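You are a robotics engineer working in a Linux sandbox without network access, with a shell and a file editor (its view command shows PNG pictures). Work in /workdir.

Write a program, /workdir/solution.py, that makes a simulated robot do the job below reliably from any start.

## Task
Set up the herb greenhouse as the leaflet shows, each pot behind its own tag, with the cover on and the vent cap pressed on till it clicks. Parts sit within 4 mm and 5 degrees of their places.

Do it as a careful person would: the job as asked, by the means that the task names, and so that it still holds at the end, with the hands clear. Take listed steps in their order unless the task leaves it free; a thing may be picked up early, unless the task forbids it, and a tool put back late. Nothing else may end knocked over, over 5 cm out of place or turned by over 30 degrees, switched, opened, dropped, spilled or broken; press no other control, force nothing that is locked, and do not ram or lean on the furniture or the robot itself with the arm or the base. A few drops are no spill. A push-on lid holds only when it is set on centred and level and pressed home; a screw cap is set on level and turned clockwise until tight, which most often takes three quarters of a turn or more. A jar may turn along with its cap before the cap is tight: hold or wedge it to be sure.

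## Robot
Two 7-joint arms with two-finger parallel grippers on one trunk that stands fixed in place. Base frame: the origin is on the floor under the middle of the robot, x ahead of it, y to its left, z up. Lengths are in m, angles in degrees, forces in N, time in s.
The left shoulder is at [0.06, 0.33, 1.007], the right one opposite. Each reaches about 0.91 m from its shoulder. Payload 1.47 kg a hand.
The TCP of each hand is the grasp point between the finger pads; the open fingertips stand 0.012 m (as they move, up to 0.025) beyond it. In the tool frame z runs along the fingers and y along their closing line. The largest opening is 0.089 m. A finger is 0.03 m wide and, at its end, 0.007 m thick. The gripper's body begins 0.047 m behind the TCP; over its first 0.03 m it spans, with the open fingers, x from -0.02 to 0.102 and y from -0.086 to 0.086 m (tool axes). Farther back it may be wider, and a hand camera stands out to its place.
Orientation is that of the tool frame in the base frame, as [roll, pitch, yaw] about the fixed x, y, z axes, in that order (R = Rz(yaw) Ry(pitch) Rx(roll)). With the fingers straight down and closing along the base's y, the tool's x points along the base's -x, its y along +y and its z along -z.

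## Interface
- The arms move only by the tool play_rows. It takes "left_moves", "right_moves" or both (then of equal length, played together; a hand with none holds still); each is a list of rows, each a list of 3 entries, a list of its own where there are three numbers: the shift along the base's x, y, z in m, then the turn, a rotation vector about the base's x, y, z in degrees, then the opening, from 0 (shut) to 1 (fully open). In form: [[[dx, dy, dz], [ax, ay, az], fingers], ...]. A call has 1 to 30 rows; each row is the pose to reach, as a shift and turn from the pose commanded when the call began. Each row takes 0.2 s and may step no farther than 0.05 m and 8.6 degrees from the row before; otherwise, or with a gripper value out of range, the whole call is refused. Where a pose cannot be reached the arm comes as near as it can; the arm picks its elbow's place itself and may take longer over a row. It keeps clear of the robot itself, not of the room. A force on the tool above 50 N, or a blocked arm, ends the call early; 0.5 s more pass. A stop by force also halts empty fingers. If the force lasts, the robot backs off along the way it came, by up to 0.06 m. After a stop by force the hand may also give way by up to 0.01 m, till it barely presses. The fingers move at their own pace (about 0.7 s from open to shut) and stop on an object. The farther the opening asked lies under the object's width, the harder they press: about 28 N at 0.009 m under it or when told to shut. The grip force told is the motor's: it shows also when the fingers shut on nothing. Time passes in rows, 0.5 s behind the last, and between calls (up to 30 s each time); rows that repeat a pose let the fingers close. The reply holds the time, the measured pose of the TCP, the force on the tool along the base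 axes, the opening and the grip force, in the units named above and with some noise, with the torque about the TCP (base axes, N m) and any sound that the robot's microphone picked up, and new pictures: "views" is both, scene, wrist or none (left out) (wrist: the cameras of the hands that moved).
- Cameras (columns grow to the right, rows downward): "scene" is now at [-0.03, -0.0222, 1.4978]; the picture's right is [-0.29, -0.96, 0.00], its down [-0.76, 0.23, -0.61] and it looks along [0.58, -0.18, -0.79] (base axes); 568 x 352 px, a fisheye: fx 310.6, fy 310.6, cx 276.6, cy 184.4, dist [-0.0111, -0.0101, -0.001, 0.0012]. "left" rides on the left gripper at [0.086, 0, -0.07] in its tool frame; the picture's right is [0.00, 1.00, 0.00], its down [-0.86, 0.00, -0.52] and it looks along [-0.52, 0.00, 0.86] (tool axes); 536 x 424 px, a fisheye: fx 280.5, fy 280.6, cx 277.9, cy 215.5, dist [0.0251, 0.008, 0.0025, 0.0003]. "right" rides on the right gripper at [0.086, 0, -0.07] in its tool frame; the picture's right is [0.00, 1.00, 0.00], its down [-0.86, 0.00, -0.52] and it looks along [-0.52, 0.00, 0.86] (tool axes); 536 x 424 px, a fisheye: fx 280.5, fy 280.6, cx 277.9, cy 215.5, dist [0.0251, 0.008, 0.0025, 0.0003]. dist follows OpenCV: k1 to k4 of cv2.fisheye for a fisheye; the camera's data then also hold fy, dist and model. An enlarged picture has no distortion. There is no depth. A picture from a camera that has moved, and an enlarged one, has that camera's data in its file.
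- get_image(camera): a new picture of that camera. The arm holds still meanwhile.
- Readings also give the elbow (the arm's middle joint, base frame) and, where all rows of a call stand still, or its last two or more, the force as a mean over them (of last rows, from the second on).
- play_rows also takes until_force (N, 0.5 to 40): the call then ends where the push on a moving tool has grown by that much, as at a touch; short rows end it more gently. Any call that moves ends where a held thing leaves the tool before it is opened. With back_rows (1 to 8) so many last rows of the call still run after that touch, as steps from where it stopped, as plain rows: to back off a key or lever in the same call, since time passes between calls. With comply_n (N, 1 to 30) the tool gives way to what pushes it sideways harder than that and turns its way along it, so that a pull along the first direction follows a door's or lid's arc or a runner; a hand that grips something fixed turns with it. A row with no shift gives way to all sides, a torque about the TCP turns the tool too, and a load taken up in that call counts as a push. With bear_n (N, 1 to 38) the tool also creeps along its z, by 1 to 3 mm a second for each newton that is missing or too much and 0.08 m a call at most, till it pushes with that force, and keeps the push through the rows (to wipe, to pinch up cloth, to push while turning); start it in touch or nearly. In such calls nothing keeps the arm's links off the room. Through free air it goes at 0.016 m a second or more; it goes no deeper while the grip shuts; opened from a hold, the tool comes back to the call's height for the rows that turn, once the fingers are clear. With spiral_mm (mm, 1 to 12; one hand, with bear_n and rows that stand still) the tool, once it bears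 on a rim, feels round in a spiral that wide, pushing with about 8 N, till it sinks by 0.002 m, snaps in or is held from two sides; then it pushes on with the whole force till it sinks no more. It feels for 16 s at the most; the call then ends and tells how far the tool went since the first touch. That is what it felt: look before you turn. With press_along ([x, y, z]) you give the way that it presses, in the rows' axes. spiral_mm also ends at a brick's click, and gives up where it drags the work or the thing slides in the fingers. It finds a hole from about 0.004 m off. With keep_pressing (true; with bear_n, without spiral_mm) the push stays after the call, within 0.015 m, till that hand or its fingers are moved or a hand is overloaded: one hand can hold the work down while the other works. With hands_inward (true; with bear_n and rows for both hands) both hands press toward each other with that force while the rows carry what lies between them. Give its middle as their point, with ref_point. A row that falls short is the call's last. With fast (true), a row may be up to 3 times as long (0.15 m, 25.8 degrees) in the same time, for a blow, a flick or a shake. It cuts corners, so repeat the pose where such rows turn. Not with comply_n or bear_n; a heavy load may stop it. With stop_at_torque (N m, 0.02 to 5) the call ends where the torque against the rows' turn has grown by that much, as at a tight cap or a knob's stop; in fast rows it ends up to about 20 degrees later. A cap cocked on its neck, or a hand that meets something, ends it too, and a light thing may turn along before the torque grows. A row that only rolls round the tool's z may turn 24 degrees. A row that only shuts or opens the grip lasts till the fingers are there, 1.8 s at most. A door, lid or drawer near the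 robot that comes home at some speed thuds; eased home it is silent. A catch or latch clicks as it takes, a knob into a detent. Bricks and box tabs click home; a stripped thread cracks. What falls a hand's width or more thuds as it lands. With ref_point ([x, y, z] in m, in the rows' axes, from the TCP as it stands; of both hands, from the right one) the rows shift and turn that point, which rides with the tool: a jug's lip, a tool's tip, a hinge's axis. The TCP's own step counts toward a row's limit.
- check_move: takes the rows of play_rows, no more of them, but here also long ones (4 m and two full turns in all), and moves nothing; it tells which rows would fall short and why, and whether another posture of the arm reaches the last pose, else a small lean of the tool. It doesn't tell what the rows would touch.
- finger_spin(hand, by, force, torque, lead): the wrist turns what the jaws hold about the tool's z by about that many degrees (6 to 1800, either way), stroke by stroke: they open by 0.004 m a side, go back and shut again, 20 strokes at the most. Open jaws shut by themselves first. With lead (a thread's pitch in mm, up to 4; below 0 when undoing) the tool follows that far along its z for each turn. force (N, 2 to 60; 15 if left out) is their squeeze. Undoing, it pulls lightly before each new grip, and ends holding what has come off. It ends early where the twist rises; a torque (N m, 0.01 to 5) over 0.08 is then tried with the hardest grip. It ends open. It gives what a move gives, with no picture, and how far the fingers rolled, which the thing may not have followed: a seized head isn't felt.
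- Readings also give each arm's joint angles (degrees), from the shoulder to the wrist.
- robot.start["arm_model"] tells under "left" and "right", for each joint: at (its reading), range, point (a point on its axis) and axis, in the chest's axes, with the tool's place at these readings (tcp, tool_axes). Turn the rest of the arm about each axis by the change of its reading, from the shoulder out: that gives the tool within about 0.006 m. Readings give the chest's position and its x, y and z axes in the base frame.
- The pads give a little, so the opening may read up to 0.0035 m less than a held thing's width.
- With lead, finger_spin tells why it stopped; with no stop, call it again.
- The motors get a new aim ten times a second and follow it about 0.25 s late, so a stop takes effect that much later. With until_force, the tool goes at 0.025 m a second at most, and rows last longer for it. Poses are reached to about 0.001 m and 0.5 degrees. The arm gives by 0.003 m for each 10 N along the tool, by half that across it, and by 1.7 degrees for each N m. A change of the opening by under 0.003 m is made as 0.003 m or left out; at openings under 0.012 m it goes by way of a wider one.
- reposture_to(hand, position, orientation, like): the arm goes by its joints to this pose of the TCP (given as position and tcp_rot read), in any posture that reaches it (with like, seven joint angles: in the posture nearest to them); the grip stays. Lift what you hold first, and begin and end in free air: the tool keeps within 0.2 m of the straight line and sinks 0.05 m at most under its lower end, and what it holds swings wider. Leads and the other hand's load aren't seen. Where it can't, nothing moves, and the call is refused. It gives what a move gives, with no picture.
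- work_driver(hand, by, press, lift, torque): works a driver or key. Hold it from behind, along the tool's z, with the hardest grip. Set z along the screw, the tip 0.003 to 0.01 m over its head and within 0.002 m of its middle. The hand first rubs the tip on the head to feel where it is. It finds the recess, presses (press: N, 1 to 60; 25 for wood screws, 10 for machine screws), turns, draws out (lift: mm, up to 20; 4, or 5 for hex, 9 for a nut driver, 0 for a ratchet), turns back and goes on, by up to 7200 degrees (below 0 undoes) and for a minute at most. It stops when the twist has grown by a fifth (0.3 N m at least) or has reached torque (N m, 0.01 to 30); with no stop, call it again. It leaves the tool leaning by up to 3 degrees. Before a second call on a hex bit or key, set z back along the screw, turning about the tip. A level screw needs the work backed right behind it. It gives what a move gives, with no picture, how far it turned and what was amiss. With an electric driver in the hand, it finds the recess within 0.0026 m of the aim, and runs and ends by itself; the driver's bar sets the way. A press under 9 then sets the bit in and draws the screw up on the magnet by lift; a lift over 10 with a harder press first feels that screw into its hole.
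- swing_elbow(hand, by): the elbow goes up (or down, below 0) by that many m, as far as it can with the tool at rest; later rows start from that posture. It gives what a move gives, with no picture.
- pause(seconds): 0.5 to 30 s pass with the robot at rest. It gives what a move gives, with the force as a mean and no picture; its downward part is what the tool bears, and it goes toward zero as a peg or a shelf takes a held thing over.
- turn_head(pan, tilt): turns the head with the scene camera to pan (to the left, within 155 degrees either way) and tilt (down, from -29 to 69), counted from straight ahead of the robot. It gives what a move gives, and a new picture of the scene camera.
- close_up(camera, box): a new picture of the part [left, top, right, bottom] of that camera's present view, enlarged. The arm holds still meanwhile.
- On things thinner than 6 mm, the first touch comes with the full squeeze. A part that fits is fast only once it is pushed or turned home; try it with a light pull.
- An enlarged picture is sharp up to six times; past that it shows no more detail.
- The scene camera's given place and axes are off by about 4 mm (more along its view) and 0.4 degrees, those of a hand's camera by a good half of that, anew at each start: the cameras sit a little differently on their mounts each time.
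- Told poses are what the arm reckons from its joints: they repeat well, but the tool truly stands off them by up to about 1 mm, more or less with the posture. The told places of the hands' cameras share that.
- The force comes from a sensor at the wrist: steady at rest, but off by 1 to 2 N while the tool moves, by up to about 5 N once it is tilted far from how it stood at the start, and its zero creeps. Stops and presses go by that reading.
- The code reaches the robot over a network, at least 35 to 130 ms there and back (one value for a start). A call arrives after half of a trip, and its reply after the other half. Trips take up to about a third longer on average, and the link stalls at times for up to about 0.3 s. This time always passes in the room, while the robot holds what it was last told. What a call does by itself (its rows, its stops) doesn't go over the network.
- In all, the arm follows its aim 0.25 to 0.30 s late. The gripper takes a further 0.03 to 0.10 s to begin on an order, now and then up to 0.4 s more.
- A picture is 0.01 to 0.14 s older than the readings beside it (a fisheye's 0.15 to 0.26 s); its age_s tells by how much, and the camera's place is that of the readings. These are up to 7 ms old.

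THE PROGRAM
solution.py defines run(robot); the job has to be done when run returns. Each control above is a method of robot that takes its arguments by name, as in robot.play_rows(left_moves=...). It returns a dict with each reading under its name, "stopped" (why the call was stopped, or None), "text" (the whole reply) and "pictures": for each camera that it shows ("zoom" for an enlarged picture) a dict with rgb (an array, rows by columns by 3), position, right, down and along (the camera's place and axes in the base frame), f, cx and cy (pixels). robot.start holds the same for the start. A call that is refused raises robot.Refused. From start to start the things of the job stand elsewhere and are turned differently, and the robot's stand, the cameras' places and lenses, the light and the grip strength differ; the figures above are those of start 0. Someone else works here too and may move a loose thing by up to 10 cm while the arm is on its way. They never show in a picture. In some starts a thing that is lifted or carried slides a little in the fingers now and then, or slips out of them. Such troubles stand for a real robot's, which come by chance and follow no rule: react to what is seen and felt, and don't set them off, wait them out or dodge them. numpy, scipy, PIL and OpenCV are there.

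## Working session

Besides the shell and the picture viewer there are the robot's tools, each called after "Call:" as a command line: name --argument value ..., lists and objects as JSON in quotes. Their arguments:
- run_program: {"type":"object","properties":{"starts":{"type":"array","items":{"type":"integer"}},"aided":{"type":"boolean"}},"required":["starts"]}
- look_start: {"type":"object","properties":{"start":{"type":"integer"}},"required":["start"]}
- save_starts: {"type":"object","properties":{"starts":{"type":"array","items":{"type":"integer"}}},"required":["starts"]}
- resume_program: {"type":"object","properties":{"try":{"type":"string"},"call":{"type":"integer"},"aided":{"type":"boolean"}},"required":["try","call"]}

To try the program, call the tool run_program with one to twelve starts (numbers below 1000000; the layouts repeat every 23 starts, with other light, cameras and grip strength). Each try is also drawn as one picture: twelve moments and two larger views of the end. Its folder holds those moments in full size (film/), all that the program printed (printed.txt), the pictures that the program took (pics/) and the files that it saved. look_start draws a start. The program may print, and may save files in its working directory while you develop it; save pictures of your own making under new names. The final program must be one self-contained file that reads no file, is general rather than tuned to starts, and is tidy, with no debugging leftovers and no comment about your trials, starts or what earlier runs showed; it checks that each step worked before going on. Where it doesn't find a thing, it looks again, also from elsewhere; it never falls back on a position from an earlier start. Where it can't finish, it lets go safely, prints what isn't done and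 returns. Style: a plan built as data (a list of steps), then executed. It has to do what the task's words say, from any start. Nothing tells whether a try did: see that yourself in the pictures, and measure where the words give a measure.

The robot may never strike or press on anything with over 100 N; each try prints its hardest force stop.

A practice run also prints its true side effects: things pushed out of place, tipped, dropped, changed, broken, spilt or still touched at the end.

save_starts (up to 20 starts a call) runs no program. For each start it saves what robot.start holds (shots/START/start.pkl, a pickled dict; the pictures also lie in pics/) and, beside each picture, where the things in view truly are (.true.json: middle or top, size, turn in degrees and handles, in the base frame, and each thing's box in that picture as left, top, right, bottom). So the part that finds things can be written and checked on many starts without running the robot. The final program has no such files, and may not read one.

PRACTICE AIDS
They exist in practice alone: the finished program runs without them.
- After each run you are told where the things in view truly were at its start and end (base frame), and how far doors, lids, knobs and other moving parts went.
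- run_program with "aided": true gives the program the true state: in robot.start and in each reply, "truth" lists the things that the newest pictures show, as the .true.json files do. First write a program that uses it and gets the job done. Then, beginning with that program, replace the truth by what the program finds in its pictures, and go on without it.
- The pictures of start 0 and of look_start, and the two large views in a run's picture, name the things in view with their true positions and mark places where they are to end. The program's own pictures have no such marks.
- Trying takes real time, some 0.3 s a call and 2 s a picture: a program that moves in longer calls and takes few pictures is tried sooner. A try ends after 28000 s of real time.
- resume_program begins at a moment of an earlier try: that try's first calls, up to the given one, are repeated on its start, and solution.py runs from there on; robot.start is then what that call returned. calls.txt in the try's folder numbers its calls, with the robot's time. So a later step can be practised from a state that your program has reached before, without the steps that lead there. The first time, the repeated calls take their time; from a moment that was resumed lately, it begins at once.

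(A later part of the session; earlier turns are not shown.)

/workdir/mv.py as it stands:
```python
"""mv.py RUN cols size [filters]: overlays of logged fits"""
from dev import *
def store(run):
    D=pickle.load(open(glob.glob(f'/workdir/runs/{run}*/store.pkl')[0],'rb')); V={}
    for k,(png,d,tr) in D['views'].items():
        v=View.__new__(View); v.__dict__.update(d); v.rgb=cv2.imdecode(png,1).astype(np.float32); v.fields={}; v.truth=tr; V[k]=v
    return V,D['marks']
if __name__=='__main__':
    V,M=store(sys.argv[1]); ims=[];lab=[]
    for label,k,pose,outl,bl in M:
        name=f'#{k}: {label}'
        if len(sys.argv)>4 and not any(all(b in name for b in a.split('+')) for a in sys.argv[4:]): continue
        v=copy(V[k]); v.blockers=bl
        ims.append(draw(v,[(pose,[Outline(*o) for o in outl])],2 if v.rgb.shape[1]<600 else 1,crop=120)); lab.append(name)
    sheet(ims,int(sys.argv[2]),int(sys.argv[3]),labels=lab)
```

```bash
cd /workdir && python3 mv.py 025_start6 4 380 '#170:' '#172:' '#174:' '#179:+load' '#181:+load' '#168:'; awk '/=== PUT basil tag/{f=1} /=== PUT chives tag/{f=0} f' runs/025_start10/log.txt | cut -c1-175 | sed 's/F \[[^]]*\]//' | grep -v 'search trough' | head -120
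```

```text
[ 80 156.9] === PUT basil tag
[ 81 160.9]  . l play 16 [736.2 283.4 887.1] w 0.0888 g 0.2  [ 13  35 -11  87   9  44  -5]  
[ 82 160.9]  search basil tag 0.98 rest 0 [764.8 290.7 749.8] y-0.7 t0.0 | err [-0.2  0.7 -0.2] yaw -0.7 true tilt 0
[ 82 160.9]  TAKE basil tag seat 0.03 l [-0.7 20.   0.   0. ] -> [704.3  35.1 782. ] y-15.1 t0.0
[ 83 163.1]   . l play 7 [759.2 290.9 854.7] w 0.0499 g 0.0  [ 13  39 -11  88  10  34  -3]  
[ 84 163.1]  take basil tag sup 0.90 seen 0.85 moved [-0.  -0.7 -0.2  0.   0.   0.6] | err [-0.2  0.1 -0.4] yaw -0.1 true tilt 0
[ 84 163.1]     check sup 1.00 seen 0.87
[ 85 166.9]  . l play 15 [759.1 290.5 804.3] w 0.0499 g 0.1  [ 12  44 -10  89  11  28  -4]  
[ 86 168.1]  . l play 2 [759.2 290.5 804.5] w 0.036 g 28.4  [ 12  44 -10  89  11  28  -4]  
[ 87 169.8]  . l play 5 [759.  290.6 834.7] w 0.036 g 27.7  [ 12  41 -11  88  10  32  -3]  
[ 88 171.3]  . l play 15 [743.9 223.7 853.6] w 0.0 g 23.4  [ 18  38 -11  91   8  33   0] stopped in row 5 (left hand): the held thing left the tool; the comman 
[ 88 171.3]  TROUBLE in put the basil tag slipped out of the fingers
[ 88 171.3] === RECOVER
[ 89 172.9]  . l play 5 [743.3 223.5 873.7] w 0.0 g 22.9  [ 18  36 -11  90   8  35   0]  
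[ 89 172.9] === PUT basil tag
[ 90 176.2]  . l play 13 [713.6 -48.3 938.1] w 0.0888 g 0.1  [31 47 -2 60  2 54  0]  
[ 92 179.4]  . l play 12 [743.6 222.3 887.4] w 0.0888 g 0.0  [14 37 -7 82  6 46 -4]  
[ 93 179.4]  search basil tag 0.68 rest 6 [773.  240.3 792.1] y0.3 t158.5 | err [-0.4 -6.   0.9] yaw -3.7 true tilt 90
[ 94 184.3]   . l play 8 [747.  315.5 868.9] w 0.0888 g 0.1  [  7  33  -6  97  13  25 -16]  
[ 96 186.8]   . l play 9 [747.5 174.  872.4] w 0.0888 g 0.0  [ 20  41 -10  79   6  45   3]  
[ 97 186.8]   search basil tag 0.89 rest 6 [769.5 253.6 787.8] y-0.4 t167.4 | err [-0.9  3.3 -4.6] yaw -4.4 true tilt 90
[ 97 186.8]   search basil tag 0.74 rest 1 [773.1 233.3 775. ] y2.8 t3.5 | err [  9.  -17.9  31.9] yaw -1.2 true tilt 90
[ 97 186.8]  closer basil tag 0.65 rest 6 [770.5 257.1 797. ] y-3.1 t167.3 | err [0.2 5.6 4.7] yaw -7.1 true tilt 90
[ 97 186.8]  TAKE basil tag shove 3.41 l [-2.2 20.  -4.1  0. ] -> [769.3 227.1 797. ] y176.9 t167.3
[ 98 192.2]   . l play 8 [756.3 256.5 825.8] w 0.0496 g 0.0  [11 41 -6 89 13 30 -4]  
[ 99 192.2]   TROUBLE in approach the basil tag is no longer where it was
[ 99 192.2]  take basil tag sup 0.38 seen 0.57 moved [ 0.7  0.4  3.5  2.1 -0.1  2.5] | err [1.  6.6 8.1] yaw -4.2 true tilt 90
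[ 99 192.2]     check sup 0.32 seen 0.65
[ 99 192.2]  TROUBLE in put the basil tag is no longer where it was
[ 99 192.2] === RECOVER
[100 194.0]  . l play 5 [755.9 256.3 845.9] w 0.0496 g 0.1  [11 39 -7 89 12 32 -4]  
[100 194.0] === PUT basil tag
[101 197.1]  . l play 12 [736.4  20.2 937. ] w 0.0888 g 0.1  [24 40  0 75  4 41 -8]  
[103 200.4]  . l play 12 [759.6 254.7 885.7] w 0.0888 g 0.1  [13 40 -9 78  8 47 -5]  
[104 200.4]  search basil tag 0.76 rest 13 [780.9 245.1 815.2] y-1.7 t158.9 | err [ 6.9 -4.  23.9] yaw -5.7 true tilt 90
[105 205.1]   . l play 8 [737.3 178.1 892.1] w 0.0888 g 0.1  [ 22  33 -11  94   5  29   4]  
[107 207.6]   . l play 9 [770.9 315.  895.1] w 0.0888 g 0.1  [  6  41  -8  75   9  50 -11]  
[108 207.6]   search basil tag 0.97 rest 1 [763.4 221.9 775. ] y-1.9 t24.0 | err [  1.1 -18.3  29.8] yaw -5.9 true tilt 90
[108 207.6]   search basil tag 0.83 rest 20 [796.3 267.3 858.2] y-2.5 t157.0 | err [21.7 15.4 67.1] yaw -6.5 true tilt 90
[108 207.6]  closer basil tag 0.63 rest 1 [763.9 198.3 768.9] y1.1 t89.1 | err [ -1.5 -26.7   1.3] yaw -2.9 true tilt 90
[108 207.6]  TAKE basil tag aside 5.30 l [ 1.  60.   0.9 -0.3] -> [610.3 190.8 751.3] y-28.9 t90.0
[109 213.8]   . l play 12 [751.  222.6 840.8] w 0.0616 g 0.0  [ 24  45 -11 111  21 -35  -2]  
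[110 213.8]  take basil tag sup 0.65 seen 0.89 moved [ 1.1  3.2 -0.9 -1.1 -6.5 -0.4] | err [ -0.2 -23.5  -0.2] yaw -3.4 true tilt 90
[110 213.8]     check sup 0.90 seen 0.91
[111 217.6]  . l play 15 [752.4 225.8 788.8] w 0.0616 g 0.1  [ 22  53  -9 107  19 -39   0]  
[112 219.0]  . l play 2 [752.4 225.8 788.9] w 0.0 g 22.0  [ 22  53  -9 107  19 -39   0]  
[113 220.4]  . l play 2 [752.4 225.8 788.9] w 0.0619 g 0.1  [ 22  53  -9 107  19 -39   0]  
[113 220.4]  TROUBLE in put the fingers did not close on the basil tag
[113 220.4] === RECOVER
[114 222.1]  . l play 5 [752.6 225.9 809.3] w 0.0619 g 0.0  [ 23  50 -10 109  20 -37  -1]  
[114 222.1] === PUT basil tag
[115 226.3]  . l play 18 [ 449.9  528.  1050.4] w 0.0619 g 0.0  [-35 -15   5 121   7  65 -33]  
[116 227.3]  . l repo 0 [ 449.9  527.6 1049.3] w 0.0619 g 0.1  [-31 -15   1 122   6  65 -32]  
[117 232.3]  . l play 22 [714.6 -47.1 938.5] w 0.0888 g 0.1  [ 18  49  23  59 -21  55   9]  
[119 235.8]  . l play 13 [758.8 225.9 881.1] w 0.0888 g 0.0  [ -4  42  18  78 -16  48   9]  
[120 235.8]  search basil tag 0.98 rest 2 [762.7 276.  749.6] y-123.9 t89.7 | err [-0.4  1.5 -1.2] yaw -59.9 true tilt 90
[121 240.4]   . l play 8 [754.7 324.6 850.3] w 0.0888 g 0.1  [-15  38  17  95 -15  24   3]  
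[123 243.0]   . l play 9 [757.5 183.3 853.1] w 0.0888 g 0.1  [  2  45  15  76 -16  46  15]  
[124 243.0]   search basil tag 0.37 rest 11 [762.7 275.2 754. ] y135.2 t93.3 | err [-0.6  0.6  1.6] yaw 19.2 true tilt 90
[124 243.0]   search basil tag 1.00 rest 2 [763.2 274.6 752.6] y-34.0 t87.9 | err [0.1 0.1 2.5] yaw 30.0 true tilt 90
[124 243.0]  closer basil tag 0.76 rest 7 [762.8 275.3 754.6] y129.9 t93.6 | err [-0.5  0.8  2. ] yaw 13.9 true tilt 90
[124 243.0]  TAKE basil tag aside 1.88 l [-64.6  30.   -0.9   0. ] -> [585.3 215.8 751.3] y-90.0 t90.0
[125 251.6]   . l play 14 [780.1 239.5 829. ] w 0.0499 g 0.0  [-26  62  45  69 -14  48 -61]  
[126 251.6]  take basil tag sup 0.59 seen 0.84 moved [-0.  -0.   0.3  0.6 -0.4  0.3] | err [-0.4  0.8  2.2] yaw 4.7 true tilt 90
[126 251.6]     check sup 0.84 seen 0.85
[127 255.2]  . l play 15 [780.9 239.  778. ] w 0.0499 g 0.0  [-25  66  43  69 -14  44 -62] stopped in row 14 (left hand): the force on the tool changed by as
[128 256.6]  . l play 4 [781.  239.1 778. ] w 0.0499 g 0.1  [-25  66  43  69 -14  44 -62]  
[129 258.1]  . l play 2 [781.4 239.4 779.1] w 0.036 g 28.1  [-25  66  43  69 -15  43 -62]  
[130 259.7]  . l play 5 [781.  238.6 808.5] w 0.036 g 27.8  [-26  63  44  69 -14  46 -61]  
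[130 259.7]  SET DOWN [585.3 215.8 751.3] y-90.0 t90.0
[131 262.9]   . l play 13 [585.1 177.3 802.7] w 0.036 g 28.2  [-49  50  60 115 -12  36 -80]  
[132 265.7]   . l play 17 [585.2 177.  779.2] w 0.036 g 28.0  [-47  52  58 115 -14  34 -81] stopped in row 11 (left hand): the force on the tool changed by a
[132 265.7]   let go basil tag over seat [-119.5  179.1  -29.8]
[133 267.0]    . l play 2 [585.2 177.  779.2] w 0.0499 g 0.1  [-47  52  58 115 -14  34 -81]  
[134 268.8]    . l play 6 [585.6 177.5 828.9] w 0.0499 g 0.0  [-51  47  63 115 -11  39 -80]  
[135 272.6]  . l play 16 [579.  190.7 865.4] w 0.0888 g 0.0  [-16  14  31 125 -14  29  10]  
[136 272.6]  search basil tag 1.00 rest 2 [583.2 215.2 749.5] y157.5 t90.8 | err [ 0.1  0.2 -1.9] yaw 65.5 true tilt 90
[137 277.0]   . l play 7 [558.  123.2 852.8] w 0.0888 g 0.1  [ -7  16  30 125 -20  28  23]  
[139 279.6]   . l play 9 [593.2 258.6 852.2] w 0.0888 g 0.0  [-22  15  29 126 -11  27   0]  
[140 279.6]   search basil tag 1.00 rest 2 [583.6 214.7 751.9] y-99.9 t88.3 | err [ 0.7 -0.3  1.7] yaw -11.9 true tilt 90
[140 279.6]   search basil tag 0.73 rest 2 [583.5 214.6 752.5] y108.9 t91.6 | err [ 0.2 -0.3  0.8] yaw 16.9 true tilt 90
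[140 279.6]  closer basil tag 0.96 rest 9 [583.7 214.9 753.1] y72.9 t91.2 | err [ 0.5 -0.   1.6] yaw -19.1 true tilt 90
[140 279.6]  TAKE basil tag seat 1.47 r [-88.1 -35.    0.4   0. ] -> [704.6  36.5 782. ] y-15.1 t0.0
[141 285.6]   . l play 15 [ 449.7  527.8 1050.2] w 0.0888 g 0.1  [-45 -16  13 122  10  65 -35]  
[142 286.7]   . l repo 0 [ 449.9  527.7 1050.4] w 0.0888 g 0.1  [-30 -15   1 122   6  65 -32]  
[143 292.2]   . r play 24 [585.  173.  841.5] w 0.0496 g 0.1  [ 19  50  27  80  16  35 110]  
[144 292.2]  take basil tag sup 0.68 seen 0.82 moved [-0.5 -0.  -1.9 -2.   0.4  0.2] | err [ 0.1 -0.1  0.6] yaw -0.7 true tilt 90
[144 292.2]     check sup 1.00 seen 0.77
[145 296.6]  . r play 18 [585.2 173.  777.2] w 0.0499 g 0.5  [ 19  57  28  80  15  29 108]  
[146 298.0]  . r play 2 [583.9 172.9 778.3] w 0.036 g 27.5  [ 19  56  28  80  15  29 107]  
[147 299.6]  . r play 5 [584.7 172.9 805.3] w 0.036 g 28.2  [ 19  53  28  81  15  31 109]  
[148 302.4]  . r play 22 [628.5 110.7 847.1] w 0.0 g 21.3  [ 39  71   5  25 -13  84  96] stopped in row 10 (right hand): the held thing left the tool; the comm 
[148 302.4]  TROUBLE in put the basil tag slipped out of the fingers
[148 302.4] === RECOVER
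[149 303.8]  . r play 5 [626.5 109.7 863.2] w 0.0 g 21.7  [40 74  2 18 -9 88 94]  
[149 303.8] === PUT basil tag
[150 307.6]  . r play 16 [729.7 -47.2 936.8] w 0.0888 g 0.1  [17 44 10 64 -9 58  4]  
[152 310.5]  . r play 10 [629.4 101.  880.1] w 0.0888 g 0.1  [ 28  44  14  74 -12  49   6]  
[153 310.5]  search basil tag 0.57 rest 2 [636.4  72.2 751.8] y62.8 t93.8 | err [2.1 4.1 9.2] yaw -5.2 true tilt 90
[154 315.3]   . r play 9 [652.6 -20.6 851.6] w 0.0888 g 0.0  [ 15  34  14  98 -10  29  -1]  
[156 317.8]   . r play 9 [582.3 100.5 851.9] w 0.0888 g 0.0  [ 30  37  12  90 -13  39  14]  
[157 317.8]   search basil tag 1.00 rest 2 [635.5  67.9 743.3] y-74.2 t89.4 | err [ 1.  -0.2  2.6] yaw 37.8 true tilt 90
[157 317.8]   search basil tag 0.43 rest 7 [634.7  70.5 749.1] y65.5 t94.5 | err [0.3 2.4 6.1] yaw -2.5 true tilt 90
[157 317.8]  closer basil tag 0.85 rest 2 [635.1  68.  742.3] y117.4 t91.1 | err [ 0.4 -0.   0.8] yaw 49.4 true tilt 90
[157 317.8]  TAKE basil tag aside 1.89 r [-22.9  25.    1.1   0. ] -> [585.3 215.8 751.3] y-90.0 t90.0
[158 328.7]   . r play 13 [628.2  43.3 816.9] w 0.0619 g 0.2  [ 49  43 -14  87 -19  40  76]  
[159 328.7]  take basil tag sup 0.59 seen 0.84 moved [-0.1  0.3  0.8  0.5 -0.3 -0.1] | err [0.3 0.2 1.4] yaw 36.6 true tilt 90
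[159 328.7]     check sup 1.00 seen 0.85
[160 332.5]  . r play 15 [627.5  44.  765.6] w 0.0619 g 0.2  [ 49  49 -14  86 -19  35  78] stopped in row 15 (right hand): the force on the tool changed by a
[161 333.9]  . r play 4 [627.5  44.1 765.7] w 0.0619 g 0.1  [ 49  49 -14  87 -19  35  78]  
[162 335.9]  . r play 2 [626.8  45.1 768.4] w 0.0 g 21.0  [ 49  48 -15  87 -19  35  78] stopped in row 2 (right hand): the held thing left the tool; the comma H
[162 335.9]  TROUBLE in put the right arm fell short of its aim (stopped in row 2 (right hand): the held thing left the tool; the commanded pose is now the measured one)
[162 335.9] === RECOVER
[163 337.9]  . r play 7 [627.   45.  848.5] w 0.0 g 21.9  [ 50  40 -14  86 -18  43  75]  
[163 337.9] === PUT basil tag
[164 342.8]  . r play 21 [ 450.  -528.1 1049.4] w 0.0 g 21.6  [ 22 -22 -44 121 -12  66 -16]  
[165 344.6]  . r repo 0 [ 450.6 -528.3 1050.2] w 0.0 g 21.5  [-30 -15   0 121   5  65 -31]  
[166 349.1]  . r play 19 [714.2 -53.  936.1] w 0.0888 g 0.0  [  8  37  20  79 -17  47   9]  
[168 351.8]  . r play 9 [621.3  40.3 854.3] w 0.0888 g 0.0  [ 14  38  24  90 -22  40  13]  
[169 351.8]  search basil tag 0.82 rest 4 [665.3 127.4 771.7] y67.5 t120.1 | err [ 0.9 -2.6 11.1] yaw 3.5 true tilt 105
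```

View /workdir/tmp/m.png

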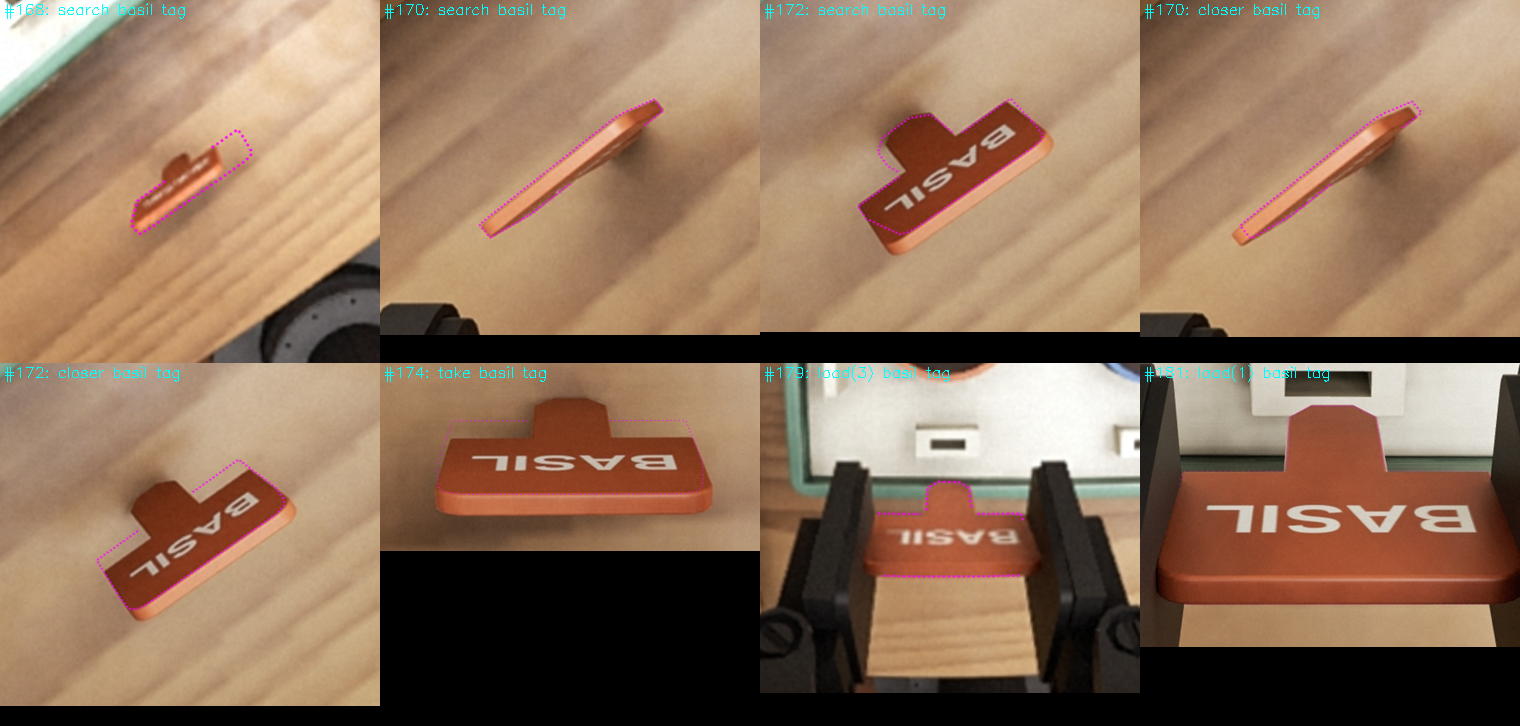

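```bash
cd /workdir; grep -E 'TAKE|TROUBLE in put|closer' runs/025_start11/log.txt | sed -n 5,40p | cut -c1-150; grep -B3 -A1 'out of reach' runs/025_start11/log.txt | cut -c1-170; sed -n '/^\[169 /,/PUT chives tag/p' runs/025_start10/log.txt | grep -E 'TAKE|closer|let go|seated' | cut -c1-150; sed -n '/slipped/,/PUT sage pot/p' runs/025_start9/log.txt | grep -E 'TAKE|closer|let go|seated' | cut -c1-150
```

```text
[ 32  65.4]  TAKE deck shove 2.80 r [-269.3  -20.     0.     0. ] -> [ 706.5 -138.7  767.1] y90.7 t0.0
[ 44  98.4]  closer deck 1.04 rest 0 [ 679.  -139.1  766.9] y90.8 t0.0 | err [-0.  -0.1  3.4] yaw -0.2 true tilt 0
[ 44  98.4]  TAKE deck shove 2.80 r [-269.2    0.     0.     0. ] -> [ 709.  -138.7  766.9] y90.8 t0.0
[ 56 142.9]  closer deck 1.04 rest 0 [ 679.6 -139.2  767.2] y90.8 t0.0 | err [0.6 0.8 3.7] yaw -0.2 true tilt 0
[ 56 142.9]  TAKE deck shove 2.84 r [-89.2   0.    0.    0. ] -> [ 649.6 -139.6  767.2] y90.8 t0.0
[ 68 188.5]  closer deck 1.04 rest 0 [ 676.1 -139.3  766.9] y90.5 t0.0 | err [0.1 0.7 3.4] yaw -0.5 true tilt 0
[ 68 188.5]  TAKE deck shove 2.90 r [-89.5  20.    0.    0. ] -> [ 646.1 -139.6  766.9] y90.5 t0.0
[ 80 234.2]  closer deck 1.04 rest 0 [ 672.2 -140.9  766.7] y90.5 t0.0 | err [0.2 0.1 3.2] yaw -0.5 true tilt 0
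[ 80 234.2]  TAKE deck shove 3.19 r [-89.5  40.    0.    0. ] -> [ 642.2 -141.2  766.7] y90.5 t0.0
[ 86 261.6]  TROUBLE in put the deck can't be laid so that it can be put in
[ 95 284.7]  closer deck 1.04 rest 0 [ 657.4 -139.5  767. ] y89.0 t0.0 | err [0.4 0.5 3.5] yaw -0.0 true tilt 0
[ 95 284.7]  TAKE deck shove 3.26 l [-91.  60.   0.   0.] -> [ 627.4 -139.   767. ] y89.0 t0.0
[ 99 308.5]  TROUBLE in put the deck is no longer where it was
[109 330.9]  closer deck 1.04 rest 0 [ 657.2 -139.5  765.9] y89.1 t0.0 | err [0.2 0.5 2.4] yaw 0.1 true tilt 0
[109 330.9]  TAKE deck shove 2.86 l [-90.9  60.    0.    0. ] -> [ 627.2 -139.1  765.9] y89.1 t0.0
[121 372.8]  closer deck 0.99 rest 2 [ 652.8 -139.5  761.2] y89.6 t3.3 | err [0.5 0.6 2.7] yaw 0.6 true tilt 3
[121 372.8]  TAKE deck shove 4.41 l [-90.4  60.   -3.3   0. ] -> [ 622.8 -139.2  761.2] y89.6 t3.3
[133 413.1]  closer deck 0.99 rest 2 [ 636.5 -141.1  762. ] y88.0 t3.5 | err [ 0.3 -0.1  2.5] yaw 0.0 true tilt 3
[133 413.1]  TAKE deck shove 4.51 l [-92.   40.   -3.5   0. ] -> [ 606.5 -140.1  762. ] y88.0 t3.5
[145 452.6]  closer deck 0.99 rest 2 [ 621.4 -139.1  762.6] y86.1 t3.7 | err [0.3 0.  3.1] yaw 0.1 true tilt 4
[145 452.6]  TAKE deck seat 3.04 r [86.1 10.   3.6  0. ] -> [718.8 108.3 793.8] y-7.9 t0.0
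[155 487.6]  TROUBLE in put the right arm fell short of its aim (out of reach)
[170 526.9]  closer deck 1.04 rest 0 [ 676.4 -139.1  766.8] y91.1 t0.0 | err [ 0.4 -0.1  3.3] yaw 0.1 true tilt 0
[170 526.9]  TAKE deck shove 4.30 r [-268.9  -20.     0.     0. ] -> [ 706.3 -138.5  766.8] y91.1 t0.0
[182 569.8]  closer deck 1.04 rest 0 [ 678.  -139.5  766.9] y91.2 t0.0 | err [0.  0.5 3.4] yaw 0.2 true tilt 0
[182 569.8]  TAKE deck shove 4.30 r [-268.8    0.     0.     0. ] -> [ 708.  -138.9  766.9] y91.2 t0.0
[194 612.5]  closer deck 1.04 rest 0 [ 680.  -139.6  766.8] y91.4 t0.0 | err [0.  0.4 3.3] yaw 0.4 true tilt 0
[194 612.5]  TAKE deck shove 4.34 r [-88.6   0.    0.    0. ] -> [ 650.  -140.3  766.8] y91.4 t0.0
[206 657.5]  closer deck 1.04 rest 0 [ 679.1 -139.6  766.9] y91.3 t0.0 | err [0.1 0.4 3.4] yaw 0.3 true tilt 0
[206 657.5]  TAKE deck shove 4.40 r [-88.7  20.    0.    0. ] -> [ 649.1 -140.3  766.9] y91.3 t0.0
[218 704.4]  closer deck 1.04 rest 0 [ 674.2 -140.8  767.1] y91.0 t0.0 | err [0.2 0.2 3.6] yaw -0.0 true tilt 0
[218 704.4]  TROUBLE in put no hand can get at the deck
[154 486.1]  load(1) deck sup 0.90 seen 0.97 moved [-0.2 -0.1  0.5  0.  -0.3 -0.1] | err [0.8 0.4 4.1] yaw 0.2 true tilt 0
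[154 486.1]  trough trough sup 0.97 seen 0.23 moved [ 0.5  0.2  0.   0.   0.  -0.1] | err [0.2 0.5 0.1] yaw 0.0 true tilt 0
[155 487.6]  . r play 7 [660.4 116.  871.6] w 0.024 g 27.6 F [-0.2  0.1 -1.1] [40 72 -6 22 -1 79 47]  
[155 487.6]  TROUBLE in put the right arm fell short of its aim (out of reach)
[155 487.6] === RECOVER
[173 359.0]  closer basil tag 0.85 rest 4 [664.  132.3 754.7] y66.4 t106.1 | err [-0.6 -0.3 -0.2] yaw 2.4 true tilt 105
[173 359.0]  TAKE basil tag aside 2.38 r [64.  25.   0.7  0. ] -> [591.9   3.4 741.3] y138.4 t90.0
[180 383.1]   let go basil tag over seat [-111.6  -32.9  -40.1]
[188 396.3]  closer basil tag 0.92 rest 2 [591.    3.3 742.1] y-66.0 t90.8 | err [-0.1 -0.9  0.8] yaw -38.0 true tilt 90
[188 396.3]  TAKE basil tag seat 1.02 r [-208.   -35.     0.6    0. ] -> [703.2  36.  782. ] y-15.1 t0.0
[202 427.5]  let go basil tag over seat [ 0.6 -0.2  1.1]
[205 430.6] seated basil tag sup 0.95 seen 0.87 moved [ 0.1 -0.7 -1.9  0.   0.   0.3] | err [-0.2 -0.3 -1.9] yaw 0.2 true tilt 0
[ 68 135.7]  closer chives pot 1.00 rest 0 [769.9 327.2 750.6] y0.0 t0.0 | err [-0.1 -0.8  0.6] yaw 0.0 true tilt 0
[ 68 135.7]  TAKE chives pot seat 0.06 l [30. 25.  0.  0.] -> [738.4  93.9 751.8] y-7.4 t0.0
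[ 79 161.4]  let go chives pot over seat [ 0.6 -0.6  5.1]
[ 82 164.6] seated chives pot sup 0.96 seen 1.00 moved [ 0.1 -0.6  1.8  0.1 -0.   0.2] | err [-1.  -0.7 -0.3] yaw 0.0 true tilt 0
```

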